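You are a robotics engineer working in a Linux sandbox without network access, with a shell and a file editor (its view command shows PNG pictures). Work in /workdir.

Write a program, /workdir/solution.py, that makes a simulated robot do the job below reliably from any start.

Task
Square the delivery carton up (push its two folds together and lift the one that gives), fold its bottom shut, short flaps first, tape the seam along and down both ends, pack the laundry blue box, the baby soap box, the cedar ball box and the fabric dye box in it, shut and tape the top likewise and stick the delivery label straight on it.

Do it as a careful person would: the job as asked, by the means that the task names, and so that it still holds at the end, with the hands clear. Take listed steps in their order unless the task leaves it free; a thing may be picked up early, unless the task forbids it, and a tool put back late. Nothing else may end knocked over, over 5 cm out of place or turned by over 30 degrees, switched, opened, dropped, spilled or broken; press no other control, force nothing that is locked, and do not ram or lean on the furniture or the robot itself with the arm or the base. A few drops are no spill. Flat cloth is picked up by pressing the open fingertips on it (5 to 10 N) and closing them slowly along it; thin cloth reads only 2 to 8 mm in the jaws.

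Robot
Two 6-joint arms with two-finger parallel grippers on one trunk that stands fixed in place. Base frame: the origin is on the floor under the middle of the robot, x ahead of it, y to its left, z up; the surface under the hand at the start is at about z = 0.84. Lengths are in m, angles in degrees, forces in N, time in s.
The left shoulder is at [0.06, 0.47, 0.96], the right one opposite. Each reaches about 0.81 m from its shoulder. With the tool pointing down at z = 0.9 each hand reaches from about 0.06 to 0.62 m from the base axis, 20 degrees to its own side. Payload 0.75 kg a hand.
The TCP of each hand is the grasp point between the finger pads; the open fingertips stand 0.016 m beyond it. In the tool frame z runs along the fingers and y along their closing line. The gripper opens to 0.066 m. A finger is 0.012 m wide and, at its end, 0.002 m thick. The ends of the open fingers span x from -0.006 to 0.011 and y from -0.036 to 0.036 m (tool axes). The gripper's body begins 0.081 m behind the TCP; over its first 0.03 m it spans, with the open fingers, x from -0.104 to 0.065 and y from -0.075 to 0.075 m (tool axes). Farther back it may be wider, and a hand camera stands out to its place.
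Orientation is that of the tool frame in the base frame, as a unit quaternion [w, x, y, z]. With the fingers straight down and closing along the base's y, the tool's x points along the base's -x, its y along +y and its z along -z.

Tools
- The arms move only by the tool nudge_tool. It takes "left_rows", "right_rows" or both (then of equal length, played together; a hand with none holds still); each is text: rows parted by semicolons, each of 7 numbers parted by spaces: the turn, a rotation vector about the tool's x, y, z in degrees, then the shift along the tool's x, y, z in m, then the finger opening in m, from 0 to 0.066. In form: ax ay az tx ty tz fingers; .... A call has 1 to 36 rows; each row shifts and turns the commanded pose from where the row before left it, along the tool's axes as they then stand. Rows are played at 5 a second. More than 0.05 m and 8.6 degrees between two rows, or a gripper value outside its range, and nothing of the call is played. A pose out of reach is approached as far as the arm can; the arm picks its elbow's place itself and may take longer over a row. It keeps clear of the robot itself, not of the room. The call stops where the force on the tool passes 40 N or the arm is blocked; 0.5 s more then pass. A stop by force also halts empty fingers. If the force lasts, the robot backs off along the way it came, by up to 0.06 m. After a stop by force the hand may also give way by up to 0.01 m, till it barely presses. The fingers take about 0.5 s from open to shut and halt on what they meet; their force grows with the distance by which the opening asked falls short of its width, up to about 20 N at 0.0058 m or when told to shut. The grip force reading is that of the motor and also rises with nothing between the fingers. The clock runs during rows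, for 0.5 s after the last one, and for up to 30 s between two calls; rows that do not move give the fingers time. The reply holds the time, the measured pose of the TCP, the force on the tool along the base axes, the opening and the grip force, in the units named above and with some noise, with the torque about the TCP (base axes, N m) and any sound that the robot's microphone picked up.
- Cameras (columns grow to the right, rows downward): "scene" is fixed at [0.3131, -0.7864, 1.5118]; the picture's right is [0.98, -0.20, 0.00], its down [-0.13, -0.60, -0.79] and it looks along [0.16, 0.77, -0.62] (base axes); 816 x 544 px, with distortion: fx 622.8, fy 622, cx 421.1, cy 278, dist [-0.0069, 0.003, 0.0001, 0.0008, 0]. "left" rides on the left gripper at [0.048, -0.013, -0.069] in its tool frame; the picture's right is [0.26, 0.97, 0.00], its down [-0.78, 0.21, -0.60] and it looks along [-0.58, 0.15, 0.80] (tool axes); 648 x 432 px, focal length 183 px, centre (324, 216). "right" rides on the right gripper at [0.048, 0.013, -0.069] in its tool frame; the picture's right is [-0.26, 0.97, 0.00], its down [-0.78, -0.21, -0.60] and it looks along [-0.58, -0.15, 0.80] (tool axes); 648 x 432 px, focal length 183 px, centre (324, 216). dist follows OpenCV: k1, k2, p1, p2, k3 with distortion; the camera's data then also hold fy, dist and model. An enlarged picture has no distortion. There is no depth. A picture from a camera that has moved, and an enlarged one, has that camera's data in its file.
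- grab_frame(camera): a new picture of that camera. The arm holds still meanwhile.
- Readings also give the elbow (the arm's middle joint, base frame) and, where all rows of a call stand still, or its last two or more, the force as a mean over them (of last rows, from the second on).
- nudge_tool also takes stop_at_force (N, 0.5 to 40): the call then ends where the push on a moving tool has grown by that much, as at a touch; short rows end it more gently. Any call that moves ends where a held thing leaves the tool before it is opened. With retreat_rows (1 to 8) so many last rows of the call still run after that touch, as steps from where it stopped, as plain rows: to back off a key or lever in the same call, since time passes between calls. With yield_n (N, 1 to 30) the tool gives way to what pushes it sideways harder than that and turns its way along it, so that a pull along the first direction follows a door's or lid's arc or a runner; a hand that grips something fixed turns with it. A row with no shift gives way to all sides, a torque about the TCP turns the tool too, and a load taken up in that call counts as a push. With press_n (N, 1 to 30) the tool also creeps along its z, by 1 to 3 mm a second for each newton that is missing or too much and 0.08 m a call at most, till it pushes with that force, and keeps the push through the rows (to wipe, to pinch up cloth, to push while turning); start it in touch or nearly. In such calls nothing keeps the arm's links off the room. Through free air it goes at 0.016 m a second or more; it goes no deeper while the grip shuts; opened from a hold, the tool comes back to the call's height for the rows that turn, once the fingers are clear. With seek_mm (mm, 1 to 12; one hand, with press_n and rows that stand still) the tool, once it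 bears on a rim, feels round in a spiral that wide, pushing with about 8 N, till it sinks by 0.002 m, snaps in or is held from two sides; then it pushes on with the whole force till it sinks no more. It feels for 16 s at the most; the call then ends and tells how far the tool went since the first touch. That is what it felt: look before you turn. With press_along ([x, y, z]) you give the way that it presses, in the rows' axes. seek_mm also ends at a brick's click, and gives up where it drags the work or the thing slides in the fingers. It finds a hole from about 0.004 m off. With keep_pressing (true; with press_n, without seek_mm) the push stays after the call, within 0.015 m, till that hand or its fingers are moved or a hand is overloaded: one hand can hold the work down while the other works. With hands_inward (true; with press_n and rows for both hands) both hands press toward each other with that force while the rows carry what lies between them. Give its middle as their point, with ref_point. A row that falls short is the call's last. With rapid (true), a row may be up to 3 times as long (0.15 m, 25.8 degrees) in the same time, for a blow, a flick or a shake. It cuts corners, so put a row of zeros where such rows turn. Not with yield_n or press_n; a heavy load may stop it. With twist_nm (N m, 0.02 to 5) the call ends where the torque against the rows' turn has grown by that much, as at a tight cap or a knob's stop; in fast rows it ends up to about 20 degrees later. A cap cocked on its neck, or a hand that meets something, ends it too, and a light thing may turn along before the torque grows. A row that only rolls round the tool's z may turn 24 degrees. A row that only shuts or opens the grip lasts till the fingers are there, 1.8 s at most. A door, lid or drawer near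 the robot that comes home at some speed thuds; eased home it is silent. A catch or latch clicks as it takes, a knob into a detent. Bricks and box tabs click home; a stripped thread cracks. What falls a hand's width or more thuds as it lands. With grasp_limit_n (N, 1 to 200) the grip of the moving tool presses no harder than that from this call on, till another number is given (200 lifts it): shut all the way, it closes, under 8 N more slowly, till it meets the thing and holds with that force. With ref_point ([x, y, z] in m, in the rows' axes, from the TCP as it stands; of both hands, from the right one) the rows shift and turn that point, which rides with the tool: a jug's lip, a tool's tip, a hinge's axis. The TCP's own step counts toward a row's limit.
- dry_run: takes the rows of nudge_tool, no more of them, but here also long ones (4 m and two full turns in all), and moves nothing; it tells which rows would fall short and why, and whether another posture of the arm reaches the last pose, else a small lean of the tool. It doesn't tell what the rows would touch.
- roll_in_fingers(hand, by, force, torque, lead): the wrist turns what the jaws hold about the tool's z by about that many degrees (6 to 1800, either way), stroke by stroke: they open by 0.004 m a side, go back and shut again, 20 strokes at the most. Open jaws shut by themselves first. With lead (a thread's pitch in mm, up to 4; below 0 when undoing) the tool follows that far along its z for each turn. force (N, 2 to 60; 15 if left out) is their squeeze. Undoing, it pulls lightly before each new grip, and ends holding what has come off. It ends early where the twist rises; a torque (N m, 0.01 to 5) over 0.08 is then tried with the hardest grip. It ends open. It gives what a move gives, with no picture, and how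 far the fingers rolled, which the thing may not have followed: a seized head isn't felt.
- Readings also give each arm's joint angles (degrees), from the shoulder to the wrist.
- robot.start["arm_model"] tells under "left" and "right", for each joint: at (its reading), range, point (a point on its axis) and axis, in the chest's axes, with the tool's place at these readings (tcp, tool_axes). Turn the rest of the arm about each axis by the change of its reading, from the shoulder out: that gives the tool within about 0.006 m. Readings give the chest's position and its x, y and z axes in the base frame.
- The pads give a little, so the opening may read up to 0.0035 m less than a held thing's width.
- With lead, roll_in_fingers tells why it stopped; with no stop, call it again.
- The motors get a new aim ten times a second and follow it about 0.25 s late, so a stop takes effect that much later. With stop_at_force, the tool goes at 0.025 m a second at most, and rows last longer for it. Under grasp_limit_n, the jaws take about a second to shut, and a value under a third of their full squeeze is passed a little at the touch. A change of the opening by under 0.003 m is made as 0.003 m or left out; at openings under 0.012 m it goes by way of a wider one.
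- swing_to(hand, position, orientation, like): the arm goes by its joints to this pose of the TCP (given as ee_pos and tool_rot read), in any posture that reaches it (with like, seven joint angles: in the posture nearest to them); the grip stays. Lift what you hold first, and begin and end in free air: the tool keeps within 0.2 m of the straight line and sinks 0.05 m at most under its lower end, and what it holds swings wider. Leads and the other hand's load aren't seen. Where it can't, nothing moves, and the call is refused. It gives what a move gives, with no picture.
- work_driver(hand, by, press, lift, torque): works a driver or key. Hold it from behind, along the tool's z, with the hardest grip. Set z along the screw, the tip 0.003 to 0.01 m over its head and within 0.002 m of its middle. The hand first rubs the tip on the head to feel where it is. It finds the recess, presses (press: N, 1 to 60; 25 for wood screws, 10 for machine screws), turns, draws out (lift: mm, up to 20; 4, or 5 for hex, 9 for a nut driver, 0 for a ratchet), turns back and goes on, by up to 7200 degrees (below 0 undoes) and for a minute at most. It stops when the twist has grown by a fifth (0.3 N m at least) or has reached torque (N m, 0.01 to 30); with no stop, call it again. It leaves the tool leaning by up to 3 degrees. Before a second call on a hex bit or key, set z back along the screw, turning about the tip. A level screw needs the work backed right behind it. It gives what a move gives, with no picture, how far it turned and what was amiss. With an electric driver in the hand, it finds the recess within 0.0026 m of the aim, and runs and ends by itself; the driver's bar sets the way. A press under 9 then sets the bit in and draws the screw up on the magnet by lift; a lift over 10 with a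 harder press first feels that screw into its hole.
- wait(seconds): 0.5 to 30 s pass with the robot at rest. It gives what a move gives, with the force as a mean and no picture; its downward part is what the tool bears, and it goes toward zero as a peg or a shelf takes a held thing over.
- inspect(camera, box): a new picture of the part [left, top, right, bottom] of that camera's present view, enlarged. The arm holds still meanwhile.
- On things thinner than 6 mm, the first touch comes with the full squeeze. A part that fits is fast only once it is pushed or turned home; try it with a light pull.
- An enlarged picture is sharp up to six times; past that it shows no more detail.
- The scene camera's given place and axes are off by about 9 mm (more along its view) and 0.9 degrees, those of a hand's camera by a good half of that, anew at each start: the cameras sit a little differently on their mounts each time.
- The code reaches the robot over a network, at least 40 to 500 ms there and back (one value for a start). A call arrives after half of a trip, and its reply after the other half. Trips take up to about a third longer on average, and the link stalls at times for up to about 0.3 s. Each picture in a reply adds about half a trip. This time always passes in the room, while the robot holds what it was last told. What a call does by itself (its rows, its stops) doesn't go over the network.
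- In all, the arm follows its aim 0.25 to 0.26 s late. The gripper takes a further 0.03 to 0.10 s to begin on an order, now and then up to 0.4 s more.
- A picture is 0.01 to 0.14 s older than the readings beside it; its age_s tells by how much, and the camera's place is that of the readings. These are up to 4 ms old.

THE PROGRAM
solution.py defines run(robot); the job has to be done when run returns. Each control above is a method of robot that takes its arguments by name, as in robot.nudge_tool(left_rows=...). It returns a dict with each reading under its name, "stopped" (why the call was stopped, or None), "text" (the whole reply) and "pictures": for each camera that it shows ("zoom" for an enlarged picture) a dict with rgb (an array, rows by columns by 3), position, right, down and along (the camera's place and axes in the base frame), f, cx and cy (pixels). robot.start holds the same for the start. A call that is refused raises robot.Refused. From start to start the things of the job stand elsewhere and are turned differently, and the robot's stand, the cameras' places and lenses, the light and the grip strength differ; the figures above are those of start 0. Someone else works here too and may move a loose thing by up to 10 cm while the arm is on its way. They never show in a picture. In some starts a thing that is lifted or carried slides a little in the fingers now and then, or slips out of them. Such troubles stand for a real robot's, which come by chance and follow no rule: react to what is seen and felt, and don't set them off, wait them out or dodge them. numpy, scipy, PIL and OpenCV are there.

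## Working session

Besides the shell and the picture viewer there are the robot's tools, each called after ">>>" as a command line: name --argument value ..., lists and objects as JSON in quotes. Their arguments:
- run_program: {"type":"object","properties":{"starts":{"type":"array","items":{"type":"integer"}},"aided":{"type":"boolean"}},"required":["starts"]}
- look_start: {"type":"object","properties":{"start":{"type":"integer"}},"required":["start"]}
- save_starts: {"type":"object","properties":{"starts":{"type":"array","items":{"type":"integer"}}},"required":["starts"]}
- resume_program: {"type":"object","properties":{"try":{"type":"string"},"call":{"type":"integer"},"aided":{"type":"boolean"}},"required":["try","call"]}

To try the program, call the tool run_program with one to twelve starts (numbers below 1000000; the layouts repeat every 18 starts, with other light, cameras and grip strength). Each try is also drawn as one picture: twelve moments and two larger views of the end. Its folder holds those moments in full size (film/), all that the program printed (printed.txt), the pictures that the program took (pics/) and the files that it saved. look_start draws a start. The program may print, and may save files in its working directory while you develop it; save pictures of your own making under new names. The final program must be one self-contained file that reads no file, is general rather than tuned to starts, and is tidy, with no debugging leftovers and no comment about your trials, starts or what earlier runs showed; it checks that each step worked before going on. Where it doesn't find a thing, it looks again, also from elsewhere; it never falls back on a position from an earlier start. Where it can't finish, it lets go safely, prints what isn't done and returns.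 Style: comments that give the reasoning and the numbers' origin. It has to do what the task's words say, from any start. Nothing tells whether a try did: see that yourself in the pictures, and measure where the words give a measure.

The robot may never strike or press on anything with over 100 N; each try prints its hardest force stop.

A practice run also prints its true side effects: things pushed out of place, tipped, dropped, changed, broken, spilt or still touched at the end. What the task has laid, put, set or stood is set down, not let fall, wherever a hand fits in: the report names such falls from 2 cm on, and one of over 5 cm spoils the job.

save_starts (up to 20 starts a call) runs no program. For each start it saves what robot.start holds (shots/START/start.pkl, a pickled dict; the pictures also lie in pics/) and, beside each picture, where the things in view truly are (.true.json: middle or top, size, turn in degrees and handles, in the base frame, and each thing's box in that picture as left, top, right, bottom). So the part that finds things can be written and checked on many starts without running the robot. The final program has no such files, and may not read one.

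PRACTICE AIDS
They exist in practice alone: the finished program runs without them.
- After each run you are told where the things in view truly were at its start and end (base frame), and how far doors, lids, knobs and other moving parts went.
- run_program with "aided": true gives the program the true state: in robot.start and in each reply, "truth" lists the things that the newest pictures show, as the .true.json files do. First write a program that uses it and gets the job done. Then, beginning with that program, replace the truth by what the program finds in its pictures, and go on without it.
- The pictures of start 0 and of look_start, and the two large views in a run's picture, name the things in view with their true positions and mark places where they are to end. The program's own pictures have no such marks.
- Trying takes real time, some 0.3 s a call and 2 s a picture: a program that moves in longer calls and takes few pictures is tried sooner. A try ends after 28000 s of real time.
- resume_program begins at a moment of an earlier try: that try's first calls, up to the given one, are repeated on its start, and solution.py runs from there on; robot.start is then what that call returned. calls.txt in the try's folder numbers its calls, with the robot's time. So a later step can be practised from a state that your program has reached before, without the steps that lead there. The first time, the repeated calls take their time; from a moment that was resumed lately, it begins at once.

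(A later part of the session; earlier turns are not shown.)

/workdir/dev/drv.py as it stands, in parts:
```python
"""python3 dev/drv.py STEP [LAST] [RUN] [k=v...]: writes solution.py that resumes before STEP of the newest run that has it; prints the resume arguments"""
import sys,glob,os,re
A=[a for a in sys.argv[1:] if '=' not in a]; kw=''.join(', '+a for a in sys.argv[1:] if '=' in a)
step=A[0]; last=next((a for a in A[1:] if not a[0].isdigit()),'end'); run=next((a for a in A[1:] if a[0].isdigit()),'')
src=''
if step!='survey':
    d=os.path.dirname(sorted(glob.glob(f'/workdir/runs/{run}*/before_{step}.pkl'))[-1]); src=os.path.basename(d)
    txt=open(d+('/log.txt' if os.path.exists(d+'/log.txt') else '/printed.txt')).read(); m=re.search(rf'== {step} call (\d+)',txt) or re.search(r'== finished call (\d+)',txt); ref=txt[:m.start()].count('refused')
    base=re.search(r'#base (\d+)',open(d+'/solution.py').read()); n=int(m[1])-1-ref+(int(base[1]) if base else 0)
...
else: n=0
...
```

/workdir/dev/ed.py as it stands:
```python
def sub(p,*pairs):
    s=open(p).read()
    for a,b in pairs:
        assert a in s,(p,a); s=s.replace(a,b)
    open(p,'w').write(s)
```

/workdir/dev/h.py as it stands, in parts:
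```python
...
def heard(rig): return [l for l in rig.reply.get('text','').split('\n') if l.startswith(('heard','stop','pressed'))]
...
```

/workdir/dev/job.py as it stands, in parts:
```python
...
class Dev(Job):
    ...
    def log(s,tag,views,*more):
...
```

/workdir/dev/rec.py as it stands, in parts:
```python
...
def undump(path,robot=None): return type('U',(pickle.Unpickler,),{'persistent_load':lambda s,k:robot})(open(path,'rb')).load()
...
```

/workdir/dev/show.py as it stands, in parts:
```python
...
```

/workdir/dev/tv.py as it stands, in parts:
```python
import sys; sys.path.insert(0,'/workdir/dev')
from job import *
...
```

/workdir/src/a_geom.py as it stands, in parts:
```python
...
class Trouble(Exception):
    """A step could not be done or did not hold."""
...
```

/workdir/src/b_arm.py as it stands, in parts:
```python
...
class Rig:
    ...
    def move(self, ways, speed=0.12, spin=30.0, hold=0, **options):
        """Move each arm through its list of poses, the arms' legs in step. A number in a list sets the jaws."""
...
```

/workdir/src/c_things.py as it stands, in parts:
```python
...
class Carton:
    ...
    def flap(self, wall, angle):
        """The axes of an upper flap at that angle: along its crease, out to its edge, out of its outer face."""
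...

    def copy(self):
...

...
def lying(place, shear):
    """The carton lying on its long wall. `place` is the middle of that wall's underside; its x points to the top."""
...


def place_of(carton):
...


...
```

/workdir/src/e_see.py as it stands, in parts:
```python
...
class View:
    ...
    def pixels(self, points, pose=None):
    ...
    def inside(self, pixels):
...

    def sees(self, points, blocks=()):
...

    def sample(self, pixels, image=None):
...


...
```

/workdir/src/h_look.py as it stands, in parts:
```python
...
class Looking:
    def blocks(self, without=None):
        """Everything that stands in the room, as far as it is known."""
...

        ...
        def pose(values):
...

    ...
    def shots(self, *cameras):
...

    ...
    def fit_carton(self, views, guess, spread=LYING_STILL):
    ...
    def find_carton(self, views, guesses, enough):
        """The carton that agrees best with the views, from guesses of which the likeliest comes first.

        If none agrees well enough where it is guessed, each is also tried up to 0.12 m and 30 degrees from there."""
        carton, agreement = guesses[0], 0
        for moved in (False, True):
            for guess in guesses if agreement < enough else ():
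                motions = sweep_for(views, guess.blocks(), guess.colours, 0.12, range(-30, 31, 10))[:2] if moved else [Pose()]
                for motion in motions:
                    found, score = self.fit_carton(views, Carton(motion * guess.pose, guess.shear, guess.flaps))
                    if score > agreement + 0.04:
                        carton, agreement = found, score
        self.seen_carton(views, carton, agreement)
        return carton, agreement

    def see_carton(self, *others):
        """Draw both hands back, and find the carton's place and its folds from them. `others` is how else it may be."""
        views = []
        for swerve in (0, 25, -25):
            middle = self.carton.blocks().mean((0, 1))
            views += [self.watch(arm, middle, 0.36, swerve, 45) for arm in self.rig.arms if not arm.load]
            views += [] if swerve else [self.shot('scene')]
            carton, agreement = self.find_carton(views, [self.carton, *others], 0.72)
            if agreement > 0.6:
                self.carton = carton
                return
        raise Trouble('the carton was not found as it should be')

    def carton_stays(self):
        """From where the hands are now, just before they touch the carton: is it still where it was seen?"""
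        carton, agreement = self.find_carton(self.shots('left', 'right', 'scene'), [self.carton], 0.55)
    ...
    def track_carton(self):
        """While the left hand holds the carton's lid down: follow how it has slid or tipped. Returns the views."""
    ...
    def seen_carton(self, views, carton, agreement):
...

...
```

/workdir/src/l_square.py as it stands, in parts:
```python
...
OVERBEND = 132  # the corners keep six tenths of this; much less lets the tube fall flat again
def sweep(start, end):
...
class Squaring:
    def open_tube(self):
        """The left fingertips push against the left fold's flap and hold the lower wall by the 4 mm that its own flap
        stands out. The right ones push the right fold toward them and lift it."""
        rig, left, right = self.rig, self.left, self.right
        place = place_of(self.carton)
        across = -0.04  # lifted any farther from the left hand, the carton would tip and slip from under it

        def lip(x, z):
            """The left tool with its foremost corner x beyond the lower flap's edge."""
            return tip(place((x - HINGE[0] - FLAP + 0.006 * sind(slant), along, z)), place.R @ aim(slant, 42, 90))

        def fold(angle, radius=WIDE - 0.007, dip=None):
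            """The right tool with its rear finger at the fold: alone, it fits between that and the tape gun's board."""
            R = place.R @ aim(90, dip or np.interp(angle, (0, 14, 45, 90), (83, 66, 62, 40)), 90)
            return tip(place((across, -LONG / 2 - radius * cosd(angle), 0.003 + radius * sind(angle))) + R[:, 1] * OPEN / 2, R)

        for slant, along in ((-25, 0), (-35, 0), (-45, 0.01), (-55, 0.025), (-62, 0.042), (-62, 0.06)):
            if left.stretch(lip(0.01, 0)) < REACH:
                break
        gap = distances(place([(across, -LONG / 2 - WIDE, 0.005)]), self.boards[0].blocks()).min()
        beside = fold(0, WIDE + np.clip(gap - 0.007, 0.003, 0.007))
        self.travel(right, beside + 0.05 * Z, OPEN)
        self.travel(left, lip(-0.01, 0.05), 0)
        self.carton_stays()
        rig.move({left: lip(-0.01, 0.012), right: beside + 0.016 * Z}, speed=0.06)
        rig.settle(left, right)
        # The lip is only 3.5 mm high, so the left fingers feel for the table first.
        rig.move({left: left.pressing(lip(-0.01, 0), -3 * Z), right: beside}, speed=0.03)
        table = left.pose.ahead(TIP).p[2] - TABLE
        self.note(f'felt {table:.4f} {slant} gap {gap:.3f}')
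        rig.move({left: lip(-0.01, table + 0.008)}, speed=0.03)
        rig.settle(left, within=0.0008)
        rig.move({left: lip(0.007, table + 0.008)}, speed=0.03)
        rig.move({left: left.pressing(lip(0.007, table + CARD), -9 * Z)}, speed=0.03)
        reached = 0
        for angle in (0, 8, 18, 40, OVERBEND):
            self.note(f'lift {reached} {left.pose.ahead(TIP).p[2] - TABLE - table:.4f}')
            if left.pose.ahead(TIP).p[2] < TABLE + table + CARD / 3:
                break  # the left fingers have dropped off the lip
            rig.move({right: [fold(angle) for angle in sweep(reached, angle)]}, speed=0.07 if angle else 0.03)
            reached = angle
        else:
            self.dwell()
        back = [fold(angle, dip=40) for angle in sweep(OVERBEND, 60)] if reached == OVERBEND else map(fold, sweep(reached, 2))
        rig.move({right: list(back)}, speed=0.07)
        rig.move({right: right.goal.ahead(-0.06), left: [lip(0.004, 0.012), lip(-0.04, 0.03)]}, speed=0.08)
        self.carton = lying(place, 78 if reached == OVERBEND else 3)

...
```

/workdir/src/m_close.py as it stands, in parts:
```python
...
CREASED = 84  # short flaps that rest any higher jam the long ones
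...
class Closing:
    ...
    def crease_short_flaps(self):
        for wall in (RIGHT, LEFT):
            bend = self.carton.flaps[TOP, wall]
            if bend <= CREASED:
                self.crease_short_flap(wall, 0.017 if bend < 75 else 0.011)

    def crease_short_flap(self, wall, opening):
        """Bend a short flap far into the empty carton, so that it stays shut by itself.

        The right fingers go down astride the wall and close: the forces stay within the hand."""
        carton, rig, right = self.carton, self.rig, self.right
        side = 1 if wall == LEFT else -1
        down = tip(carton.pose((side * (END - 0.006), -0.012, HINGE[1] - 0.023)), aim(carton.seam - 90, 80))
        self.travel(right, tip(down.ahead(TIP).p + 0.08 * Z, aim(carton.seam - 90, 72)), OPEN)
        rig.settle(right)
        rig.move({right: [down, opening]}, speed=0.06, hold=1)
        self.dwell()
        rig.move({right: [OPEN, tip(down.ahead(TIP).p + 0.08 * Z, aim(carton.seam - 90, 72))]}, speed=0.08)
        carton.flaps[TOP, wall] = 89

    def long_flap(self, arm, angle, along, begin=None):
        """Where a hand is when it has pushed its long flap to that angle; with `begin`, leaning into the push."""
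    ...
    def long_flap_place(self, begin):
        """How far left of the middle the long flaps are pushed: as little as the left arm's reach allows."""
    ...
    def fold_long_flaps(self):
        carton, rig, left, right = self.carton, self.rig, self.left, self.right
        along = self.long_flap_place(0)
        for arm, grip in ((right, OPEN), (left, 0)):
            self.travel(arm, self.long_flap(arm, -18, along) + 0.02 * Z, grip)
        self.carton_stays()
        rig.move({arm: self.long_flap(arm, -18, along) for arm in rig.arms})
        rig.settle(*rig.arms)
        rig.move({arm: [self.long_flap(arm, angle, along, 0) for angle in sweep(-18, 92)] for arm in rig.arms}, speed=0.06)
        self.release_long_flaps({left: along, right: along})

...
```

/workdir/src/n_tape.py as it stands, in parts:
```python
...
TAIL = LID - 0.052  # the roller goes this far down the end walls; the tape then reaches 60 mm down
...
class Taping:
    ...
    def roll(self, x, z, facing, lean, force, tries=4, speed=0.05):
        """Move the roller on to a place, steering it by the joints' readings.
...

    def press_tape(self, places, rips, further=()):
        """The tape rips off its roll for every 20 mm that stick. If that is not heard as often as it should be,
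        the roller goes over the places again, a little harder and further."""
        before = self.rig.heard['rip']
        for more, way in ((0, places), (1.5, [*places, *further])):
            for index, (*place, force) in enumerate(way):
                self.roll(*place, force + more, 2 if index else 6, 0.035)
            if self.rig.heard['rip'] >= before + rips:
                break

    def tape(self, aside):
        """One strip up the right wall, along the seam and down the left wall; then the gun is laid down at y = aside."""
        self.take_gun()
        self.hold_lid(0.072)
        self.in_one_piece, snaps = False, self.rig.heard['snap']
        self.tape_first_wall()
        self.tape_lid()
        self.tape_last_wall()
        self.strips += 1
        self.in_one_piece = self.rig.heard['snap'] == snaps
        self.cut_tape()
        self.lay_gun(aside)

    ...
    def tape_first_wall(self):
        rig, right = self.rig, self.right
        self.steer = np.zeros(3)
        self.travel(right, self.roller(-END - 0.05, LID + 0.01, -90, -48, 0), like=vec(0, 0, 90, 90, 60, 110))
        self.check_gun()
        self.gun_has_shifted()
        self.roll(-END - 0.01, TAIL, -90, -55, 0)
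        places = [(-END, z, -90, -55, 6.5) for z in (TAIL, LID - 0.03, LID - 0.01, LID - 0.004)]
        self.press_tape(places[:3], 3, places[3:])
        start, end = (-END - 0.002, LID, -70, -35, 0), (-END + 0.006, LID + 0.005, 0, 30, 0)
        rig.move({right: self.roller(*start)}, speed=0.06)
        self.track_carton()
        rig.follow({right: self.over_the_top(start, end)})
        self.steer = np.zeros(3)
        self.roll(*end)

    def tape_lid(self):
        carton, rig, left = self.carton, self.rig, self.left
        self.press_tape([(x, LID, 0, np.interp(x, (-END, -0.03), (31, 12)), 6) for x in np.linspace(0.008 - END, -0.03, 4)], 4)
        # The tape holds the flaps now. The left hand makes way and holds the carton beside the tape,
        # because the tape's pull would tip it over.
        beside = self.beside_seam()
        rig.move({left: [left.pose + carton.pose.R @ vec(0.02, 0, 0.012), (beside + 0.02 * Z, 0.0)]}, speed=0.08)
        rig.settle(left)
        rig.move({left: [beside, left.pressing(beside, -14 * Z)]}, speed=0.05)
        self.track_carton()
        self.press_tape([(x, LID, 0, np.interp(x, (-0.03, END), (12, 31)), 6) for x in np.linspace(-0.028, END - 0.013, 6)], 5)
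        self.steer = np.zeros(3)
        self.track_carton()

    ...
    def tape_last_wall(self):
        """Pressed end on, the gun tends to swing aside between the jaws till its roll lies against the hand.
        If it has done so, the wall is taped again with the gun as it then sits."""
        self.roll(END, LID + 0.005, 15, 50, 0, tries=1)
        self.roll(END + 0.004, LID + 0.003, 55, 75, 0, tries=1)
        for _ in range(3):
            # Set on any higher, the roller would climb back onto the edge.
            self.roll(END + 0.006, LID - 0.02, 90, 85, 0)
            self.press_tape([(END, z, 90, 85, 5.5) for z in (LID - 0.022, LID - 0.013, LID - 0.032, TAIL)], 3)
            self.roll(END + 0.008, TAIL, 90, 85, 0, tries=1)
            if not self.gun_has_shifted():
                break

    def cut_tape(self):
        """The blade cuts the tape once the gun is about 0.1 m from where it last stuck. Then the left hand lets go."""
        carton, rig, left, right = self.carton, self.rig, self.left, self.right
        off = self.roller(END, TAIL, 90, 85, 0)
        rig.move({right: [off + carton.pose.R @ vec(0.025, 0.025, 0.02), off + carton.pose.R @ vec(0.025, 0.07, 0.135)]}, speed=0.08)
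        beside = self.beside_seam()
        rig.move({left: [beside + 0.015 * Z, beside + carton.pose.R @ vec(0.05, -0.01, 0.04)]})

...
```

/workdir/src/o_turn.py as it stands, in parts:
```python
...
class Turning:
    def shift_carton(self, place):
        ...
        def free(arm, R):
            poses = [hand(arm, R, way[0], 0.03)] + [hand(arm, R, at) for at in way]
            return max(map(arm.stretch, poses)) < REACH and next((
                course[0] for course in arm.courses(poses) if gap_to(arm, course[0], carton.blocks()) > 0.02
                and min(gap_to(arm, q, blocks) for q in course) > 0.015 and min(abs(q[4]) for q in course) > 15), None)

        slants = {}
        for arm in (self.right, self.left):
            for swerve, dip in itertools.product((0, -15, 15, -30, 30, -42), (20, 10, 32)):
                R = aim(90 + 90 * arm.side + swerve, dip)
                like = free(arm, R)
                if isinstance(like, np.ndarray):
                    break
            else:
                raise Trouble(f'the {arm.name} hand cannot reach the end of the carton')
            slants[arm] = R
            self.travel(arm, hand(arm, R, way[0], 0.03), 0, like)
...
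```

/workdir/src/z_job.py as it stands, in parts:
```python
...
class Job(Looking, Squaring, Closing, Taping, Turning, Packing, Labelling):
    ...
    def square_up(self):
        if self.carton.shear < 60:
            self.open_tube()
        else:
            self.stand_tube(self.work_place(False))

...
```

```bash
cd /workdir; python3 - <<'E'
import sys; sys.path.insert(0,'dev')
from ed import sub
sub('src/l_square.py',
("""        place = place_of(self.carton)
        across""","""        place, reached = place_of(self.carton), max(self.carton.shear - 4, 0)
        across"""),
("beside = fold(0, WIDE + np.clip(gap - 0.007, 0.003, 0.007))","beside = fold(reached, WIDE + np.clip(gap - 0.007, 0.003, 0.007))"),
("""        reached = 0
        for angle in (0, 8, 18, 40, OVERBEND):
""","""        for angle in np.unique(np.maximum(reached, (0, 8, 18, 40, OVERBEND))):
"""),
("""        back = [fold(angle, dip=40) for angle in sweep(OVERBEND, 60)] if reached == OVERBEND else map(fold, sweep(reached, 2))
        rig.move({right: list(back)}, speed=0.07)
""","""        # Where the corners come to rest the finger rises off the fold, which it might otherwise drag shut again.
        back = ([fold(angle, WIDE + np.interp(angle, (80, 98), (0.02, -0.007)), 40) for angle in sweep(OVERBEND, 75)]
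                if reached == OVERBEND else [fold(angle) for angle in sweep(reached, 2)])
        rig.move({right: back}, speed=0.07)
"""),
("lying(place, 78 if reached","lying(place, 85 if reached"))
sub('src/z_job.py',("if self.carton.shear < 60:","if self.carton.shear < 48:  # any flatter, and the right hand has no room over the table to take the upper wall"))
sub('src/h_look.py',("""        self.seen_carton(views, carton, agreement)
        return carton, agreement
""","""        # Of two flaps that were pushed together, one may have stayed behind.
        for wall in np.flatnonzero(np.abs(guesses[-1].flaps[TOP] - carton.flaps[TOP]) > 20):
            mixed = carton.copy()
            mixed.flaps[TOP, wall] = guesses[-1].flaps[TOP, wall]
            found, score = self.fit_carton(views, mixed)
            if score > agreement + 0.04:
                carton, agreement = found, score
        self.seen_carton(views, carton, agreement)
        return carton, agreement
"""))
sub('src/o_turn.py',("(0, -15, 15, -30, 30, -42)","(0, -15, 15, -30, 30, -42, -55, -65)"))
sub('src/m_close.py',
("""            bend = self.carton.flaps[TOP, wall]
            if bend <= CREASED:
                self.crease_short_flap(wall, 0.017 if bend < 75 else 0.011)
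""","""            bend = self.carton.flaps[TOP, wall]
            if bend <= CREASED:
                self.crease_short_flap(wall, 0.015 if bend < 72 else 0.011)
"""),
("""        carton.flaps[TOP, wall] = 89
""","""        carton.flaps[TOP, wall] = 87
        # From the side the long flaps hide it; from here its edge shows against the table.
        seen, agreement = self.find_carton(self.shots('left', 'right', 'scene'), [carton], 0.55)
        if agreement > 0.55:
            self.carton = seen
"""),
("""        along = self.long_flap_place(0)
""","""        if carton.flaps[TOP, [LEFT, RIGHT]].min() <= CREASED:
            return self.crease_short_flaps()
        along = self.long_flap_place(0)
"""),
("""        rig.move({arm: [self.long_flap(arm, angle, along, 0) for angle in sweep(-18, 92)] for arm in rig.arms}, speed=0.06)
""","""        rig.move({arm: [self.long_flap(arm, angle, along, 0) for angle in sweep(-18, 36)] for arm in rig.arms}, speed=0.06)
        # A long flap that meets a short one's edge stops at about 7 degrees, and the hand would push the carton away.
        jammed, carton.flaps[TOP, [FAR, NEAR]] = carton.copy(), 36
        seen, agreement = self.find_carton(self.shots('left', 'right', 'scene'), [carton, jammed], 0.55)
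        if agreement > 0.55 and seen.flaps[TOP, [FAR, NEAR]].min() < 18:
            self.carton.flaps[TOP] = 15, 78, 15, 78
            raise Trouble('a short flap jams the long ones')
        rig.move({arm: [self.long_flap(arm, angle, along, 0) for angle in sweep(42, 92)] for arm in rig.arms}, speed=0.06)
"""))
sub('src/n_tape.py',
('''    def press_tape(self, places, rips, further=()):
        """The tape rips off its roll for every 20 mm that stick. If that is not heard as often as it should be,
        the roller goes over the places again, a little harder and further."""
        before = self.rig.heard['rip']
        for more, way in ((0, places), (1.5, [*places, *further])):
            for index, (*place, force) in enumerate(way):
                self.roll(*place, force + more, 2 if index else 6, 0.035)
            if self.rig.heard['rip'] >= before + rips:
                break
''','''    def press_tape(self, places, rips, again=None):
        """The tape rips off its roll for every 20 mm that stick. If that is not heard as often as it should be, the
        carton is looked at anew, and the roller goes a little harder over the same places, or over those given."""
        wanted = self.rig.heard['rip'] + rips
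        for more, way in ((0, places), (1.5, again or places)):
            if more:
                self.track_carton()
            for index, (*place, force) in enumerate(way):
                self.roll(*place, force + more, 2 if index else 6, 0.035)
            if self.rig.heard['rip'] >= wanted:
                break
'''),
("""        self.in_one_piece, snaps = False, self.rig.heard['snap']
        self.tape_first_wall()
""","""        self.in_one_piece = False
        self.tape_first_wall()
        snaps = self.rig.heard['snap']  # before that, the tape may catch on the other seam's tail and start anew
"""),
("""        places = [(-END, z, -90, -55, 6.5) for z in (TAIL, LID - 0.03, LID - 0.01, LID - 0.004)]
        self.press_tape(places[:3], 3, places[3:])
""","""        lower, tail, middle, upper, edge = [(-END, z, -90, -55, 6.5)
                                            for z in (TAIL - 0.008, TAIL, LID - 0.031, LID - 0.014, LID - 0.006)]
        self.press_tape([tail, middle], 2, [lower, middle])
        self.press_tape([upper], 1, [edge])
"""),
("""        self.steer = np.zeros(3)
        self.roll(*end)
""","""        self.steer = np.zeros(3)
        self.track_carton()  # if the tape's pull had tipped it, it has now dropped back
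        self.roll(*end)
"""),
("""        self.press_tape([(x, LID, 0, np.interp(x, (-END, -0.03), (31, 12)), 6) for x in np.linspace(0.008 - END, -0.03, 4)], 4)
""","""        places = [(x, LID, 0, np.interp(x, (-END, -0.03), (31, 12)), 6) for x in np.linspace(0.008 - END, -0.03, 4)]
        self.press_tape(places[:1], 1)  # it has to stick right at the edge, or it is cut there
        self.press_tape(places[1:], 3)
"""),
("""            self.press_tape([(END, z, 90, 85, 5.5) for z in (LID - 0.022, LID - 0.013, LID - 0.032, TAIL)], 3)
            self.roll(END + 0.008, TAIL, 90, 85, 0, tries=1)
""","""            places = [(END, LID - drop, 90, 85, 5.5) for drop in (0.022, 0.013, 0.032, 0.049, 0.055)]
            self.press_tape(places[:-1], 3, places)
            self.roll(END + 0.008, TAIL + 0.01, 90, 85, 0, tries=1)
"""),
("vec(0.025, 0.025, 0.02), off + carton.pose.R @ vec(0.025, 0.07, 0.135)","vec(0.014, 0.025, 0.02), off + carton.pose.R @ vec(0.018, 0.07, 0.135)"))
E
python3 dev/drv.py crease long 112_start22
```

```text
resume try=112_start22 call=146
```

>>> resume_program --try "112_start22" --call 146 --aided true

```text
start 22: the program ran to its end; ended at 341 s after 50 calls; force stops 0; side effects: none; picture: runs/114_start22/film.png
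truly, at the start (base frame, m): laundry blue box middle [0.535, 0.15, 0.869], turned -90.0 degrees; delivery carton inside top [0.5, -0.165, 0.918], turned -90.0 degrees; baby soap box middle [0.535, 0.04, 0.868], turned -90.0 degrees; cedar ball box middle [0.45, 0.15, 0.87], turned -90.0 degrees; fabric dye box middle [0.45, 0.04, 0.867], turned -90.0 degrees; delivery label middle [0.66, 0.095, 0.926], turned -90.0 degrees; delivery carton front bottom flap middle [0.456, -0.165, 0.842], turned to 0.0 degrees (shut 90.0, open 0.0); delivery carton left bottom flap middle [0.46, -0.13, 0.848], turned to 0.0 degrees (shut 90.0, open 0.0); delivery carton back bottom flap middle [0.456, -0.315, 0.851], turned to 0.0 degrees (shut 90.0, open 0.0); delivery carton right bottom flap middle [0.46, -0.35, 0.844], turned to -0.0 degrees (shut 90.0, open 0.0); delivery carton left wall middle [0.545, -0.13, 0.848], turned to 2.0 degrees (shut 90.0, open 0.0); delivery carton back wall middle [0.545, -0.315, 0.851], turned to 178.0 degrees (shut 90.0, open 0.0); delivery carton right wall middle [0.545, -0.35, 0.844], turned to 2.0 degrees (shut 90.0, open 0.0); goods board middle [0.58, 0.095, 0.845], turned -90.0 degrees; delivery carton left top flap middle [0.63, -0.13, 0.848], turned to 0.0 degrees (shut 90.0, open 0.0); delivery carton front top flap middle [0.634, -0.165, 0.842], turned to 0.0 degrees (shut 90.0, open 0.0)
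truly, at the end (base frame, m): delivery carton middle [0.507, -0.123, 0.966], turned 128.0 degrees; laundry blue box middle [0.535, 0.15, 0.869], turned -90.0 degrees; delivery carton inside top [0.446, -0.17, 1.011], turned 128.0 degrees; baby soap box middle [0.535, 0.04, 0.868], turned -90.0 degrees; cedar ball box middle [0.45, 0.15, 0.87], turned -90.0 degrees; fabric dye box middle [0.45, 0.04, 0.867], turned -90.0 degrees; delivery label middle [0.66, 0.095, 0.926], turned -90.0 degrees; delivery carton back bottom flap middle [0.406, -0.193, 1.04], turned to 53.1 degrees (shut 90.0, open 0.0); delivery carton right bottom flap middle [0.398, -0.11, 1.013], turned to 90.2 degrees (shut 90.0, open 0.0); delivery carton right wall middle [0.376, -0.079, 0.966], turned to 87.8 degrees (shut 90.0, open 0.0); delivery carton back wall middle [0.381, -0.212, 0.966], turned to 92.2 degrees (shut 90.0, open 0.0); delivery carton front bottom flap middle [0.482, -0.141, 1.04], turned to 53.1 degrees (shut 90.0, open 0.0); delivery carton left bottom flap middle [0.49, -0.225, 1.013], turned to 90.9 degrees (shut 90.0, open 0.0); delivery carton right top flap middle [0.376, -0.079, 0.882], turned to 0.9 degrees (shut 90.0, open 0.0); delivery carton left wall middle [0.512, -0.256, 0.966], turned to 87.8 degrees (shut 90.0, open 0.0); delivery carton back top flap middle [0.382, -0.211, 0.878], turned to 1.9 degrees (shut 90.0, open 0.0)
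truly, parts that move: delivery carton front bottom flap turns from 90 (shut) to 0 (open) degrees: 0 at the start, -1.5 to 90.3 on the way, 53.1 at the end; delivery carton left bottom flap turns from 90 (shut) to 0 (open) degrees: 0 at the start, -1.4 to 150.6 on the way, 90.9 at the end; delivery carton back bottom flap turns from 90 (shut) to 0 (open) degrees: 0 at the start, -3.1 to 90.3 on the way, 53.1 at the end; delivery carton right bottom flap turns from 90 (shut) to 0 (open) degrees: -0 at the start, -0 to 148.8 on the way, 90.2 at the end; delivery carton left wall turns from 90 (shut) to 0 (open) degrees: 2 at the start, 2 to 132.7 on the way, 87.8 at the end; delivery carton back wall turns from 90 (shut) to 0 (open) degrees: 178 at the start, 47.3 to 178 on the way, 92.2 at the end; delivery carton right wall turns from 90 (shut) to 0 (open) degrees: 2 at the start, 2 to 132.7 on the way, 87.8 at the end; delivery carton left top flap turns from 90 (shut) to 0 (open) degrees: 0 at the start, 0 to 0 on the way, 0 at the end
```

```bash
cd /workdir; cat runs/114_start22/log.txt; ls runs/114_start22/looks; cd dev; rm -f /tmp/m.png; python3 show.py 114_start22/looks/$(ls ../runs/114_start22/looks | sed -n 2p | sed 's/.pkl//')
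```

```text
== crease call 1 t=0 made 0
[8] see carton 0.80 [429 -165 967] s 120 sh 92 [-1 92 -1 65] err [-0.7 -0.6 0.3] -0.0 0.1 [-1 1 1 -1]
[20] see carton 0.80 [435 -167 966] s 119 sh 92 [0 90 -2 87] err [1.2 -1.5 0. ] 0.0 -0.3 [0 -1 0 -3]
[25] see carton 0.76 [434 -166 967] s 118 sh 92 [1 91 -3 86] err [0.3 0.4 0.3] -0.3 -0.4 [1 0 -2 -4]
== long call 25 t=34 made 24
[33] see carton 0.84 [435 -166 966] s 118 sh 93 [1 92 -3 85] err [0.7 -0.3 -0. ] -0.2 -0.0 [1 1 -1 -5]
[41] see carton 0.75 [445 -168 967] s 127 sh 93 [24 92 40 86] err [0.1 -0.6 0. ] 0.0 0.1 [2 1 -1 -4]
[51] see carton 0.80 [446 -168 966] s 128 sh 92 [56 90 51 90] err [1.1 -0.6 0.1] 0.4 0.3 [3 -1 -2 0]
== finished call 51 made 50
008_carton.pkl
020_carton.pkl
025_carton.pkl
033_carton.pkl
041_carton.pkl
051_carton.pkl
```

View /tmp/m.png

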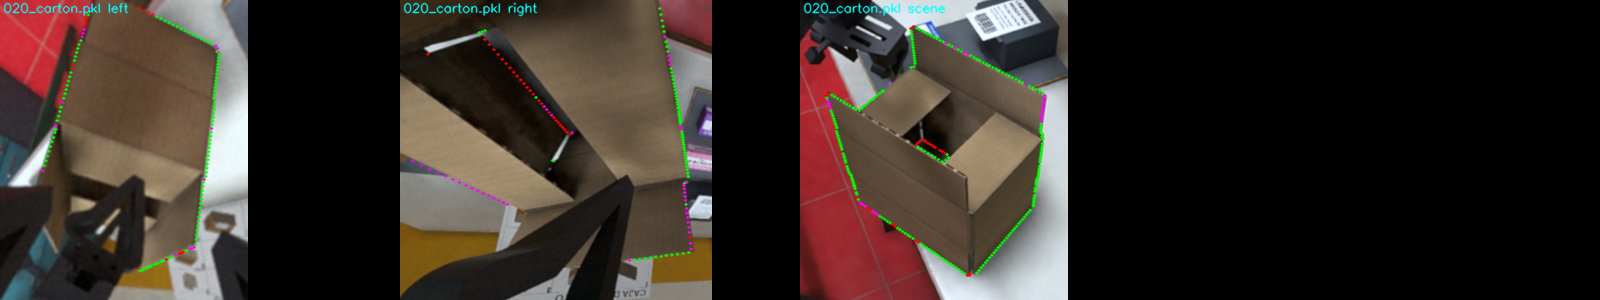

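```bash
cd /workdir; python3 - <<'E'
import sys; sys.path.insert(0,'dev')
from ed import sub
sub('src/h_look.py',('''    def see_carton(self, *others):''','''    def short_flap_angle(self, views, wall):
        """A folded short flap is not on the carton's outline, but its edge shows bright against the dark inside."""
        carton, angles = self.carton, np.arange(56, 112)
        edge = [[(x, FLAP + beyond, 0) for x in np.linspace(-0.06, 0.06, 13)] for beyond in (-0.003, 0.003)]
        points = np.array([carton.flap(wall, angle)(edge) for angle in angles])
        contrast, in_the_way = 0, np.delete(carton.blocks(), (3 * RIGHT + 2, 3 * LEFT + 2), 0)
        for view in views:
            seen = view.sees(points.reshape(-1, 3), in_the_way).reshape(points.shape[:-1]).all(1)
            bright = np.log(view.sample(view.pixels(points)).mean(-1) + 20)
            contrast = contrast + (seen * np.clip(bright[:, 0] - bright[:, 1], -0.6, 0.6)).sum(1)
        self.contrast = contrast.max()
        return angles[gaussian_filter1d(contrast, 1.5).argmax()] if contrast.max() > 2 else carton.flaps[TOP, wall]

    def see_carton(self, *others):'''))
E
cat > /tmp/a.py <<'E'
import sys; sys.path.insert(0,'/workdir/dev')
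from job import *
for d in sorted(glob.glob('/workdir/runs/11[124]*')):
    o=[]
    for f in sorted(glob.glob(d+'/looks/*_carton.pkl')):
        j,V,g,c,t=undump(f)
        if t is None or t.lies or len(V)<3 or c.flaps[1,[FAR,NEAR]].max()>25 or t.flaps[1,[LEFT,RIGHT]].min()<50: continue
        j.carton=c; s=f[-14:-11]
        for w in (RIGHT,LEFT): a=j.short_flap_angle(V,w); s+=' %d%+d(%d)'%(t.flaps[1,w],a-t.flaps[1,w],j.contrast)
        o.append(s)
    print(d[14:].replace('start',''),' | '.join(o))
E
python3 /tmp/a.py
```

```text
111_6 126 65-2(8) 66-1(12) | 142 90+0(10) 92-2(9) | 150 90-34(4) 92+2(5) | 649 64+1(6) 67-1(13) | 654 64+1(3) 67-2(8)
111_7 126 66-2(6) 66+0(14) | 142 86+0(10) 93-2(9) | 150 86-1(4) 93-1(4) | 488 65+1(12) 67+0(15) | 493 65+0(9) 67-1(10)
111_8 126 65-3(6) 65+0(17) | 141 88+0(10) 87-1(12) | 149 88-2(3) 87+0(4) | 546 64+0(11) 66+0(17) | 551 64+0(8) 66+0(11)
112_10 126 64-1(6) 66-1(16) | 144 86+0(9) 86-1(11) | 152 86+0(3) 86-1(5) | 543 65+0(11) 67-2(20) | 548 65+0(6) 67-2(12)
112_11 137 65-1(5) 67-2(12) | 152 86+0(7) 93-2(6) | 160 86-5(4) 93+0(4) | 691 65+0(7) 67-1(12) | 696 65+0(4) 67-1(8)
112_12 
112_13 129 65+8(6) 65+0(15) | 143 87+1(10) 87+0(10) | 151 87+3(5) 87+2(5) | 534 64+1(13) 66+0(18) | 539 64+1(10) 66-1(10)
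112_15 130 66-2(8) 66+0(18) | 149 85+0(11) 93-1(13) | 157 85+2(5) 93+1(6) | 771 64+1(9) 66+0(19) | 776 64+0(7) 66+0(9)
112_16 126 64-3(6) 66-1(13) | 144 86+0(6) 93-2(8) | 152 86-1(2) 93+0(3) | 554 64+0(11) 66-1(12) | 559 64+0(8) 66-1(11)
112_22 147 66+4(7) 66+0(16) | 168 86+0(11) 80+0(12) | 176 86+1(5) 80+0(10)
112_9 
114_22 008 91-2(6) 66-1(5) | 020 91+1(12) 90-1(13) | 025 91+1(13) 90-1(10) | 033 91+1(6) 90+0(10)
```

```bash
cd /workdir; python3 - <<'E'
import sys; sys.path.insert(0,'dev')
from ed import sub
sub('src/h_look.py',("        self.contrast = contrast.max()\n",""),("contrast.max() > 2 else","contrast.max() > 4 else"),
("""                self.carton = carton
                return
        raise Trouble('the carton was not found as it should be')""","""                self.carton = carton
                for wall in (RIGHT, LEFT):
                    if carton.flaps[TOP, wall] > 72 and carton.flaps[TOP, [FAR, NEAR]].max() < 25:
                        carton.flaps[TOP, wall] = self.short_flap_angle(views, wall)
                return
        raise Trouble('the carton was not found as it should be')"""))
sub('src/m_close.py',("""        carton.flaps[TOP, wall] = 87
        # From the side the long flaps hide it; from here its edge shows against the table.
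        seen, agreement = self.find_carton(self.shots('left', 'right', 'scene'), [carton], 0.55)
        if agreement > 0.55:
            self.carton = seen
""","""        carton.flaps[TOP, wall] = 89
"""),("NEAR]].min() < 18:","NEAR]].min() < 14:"))
E
python3 dev/drv.py survey
```

```text
(no output)
```

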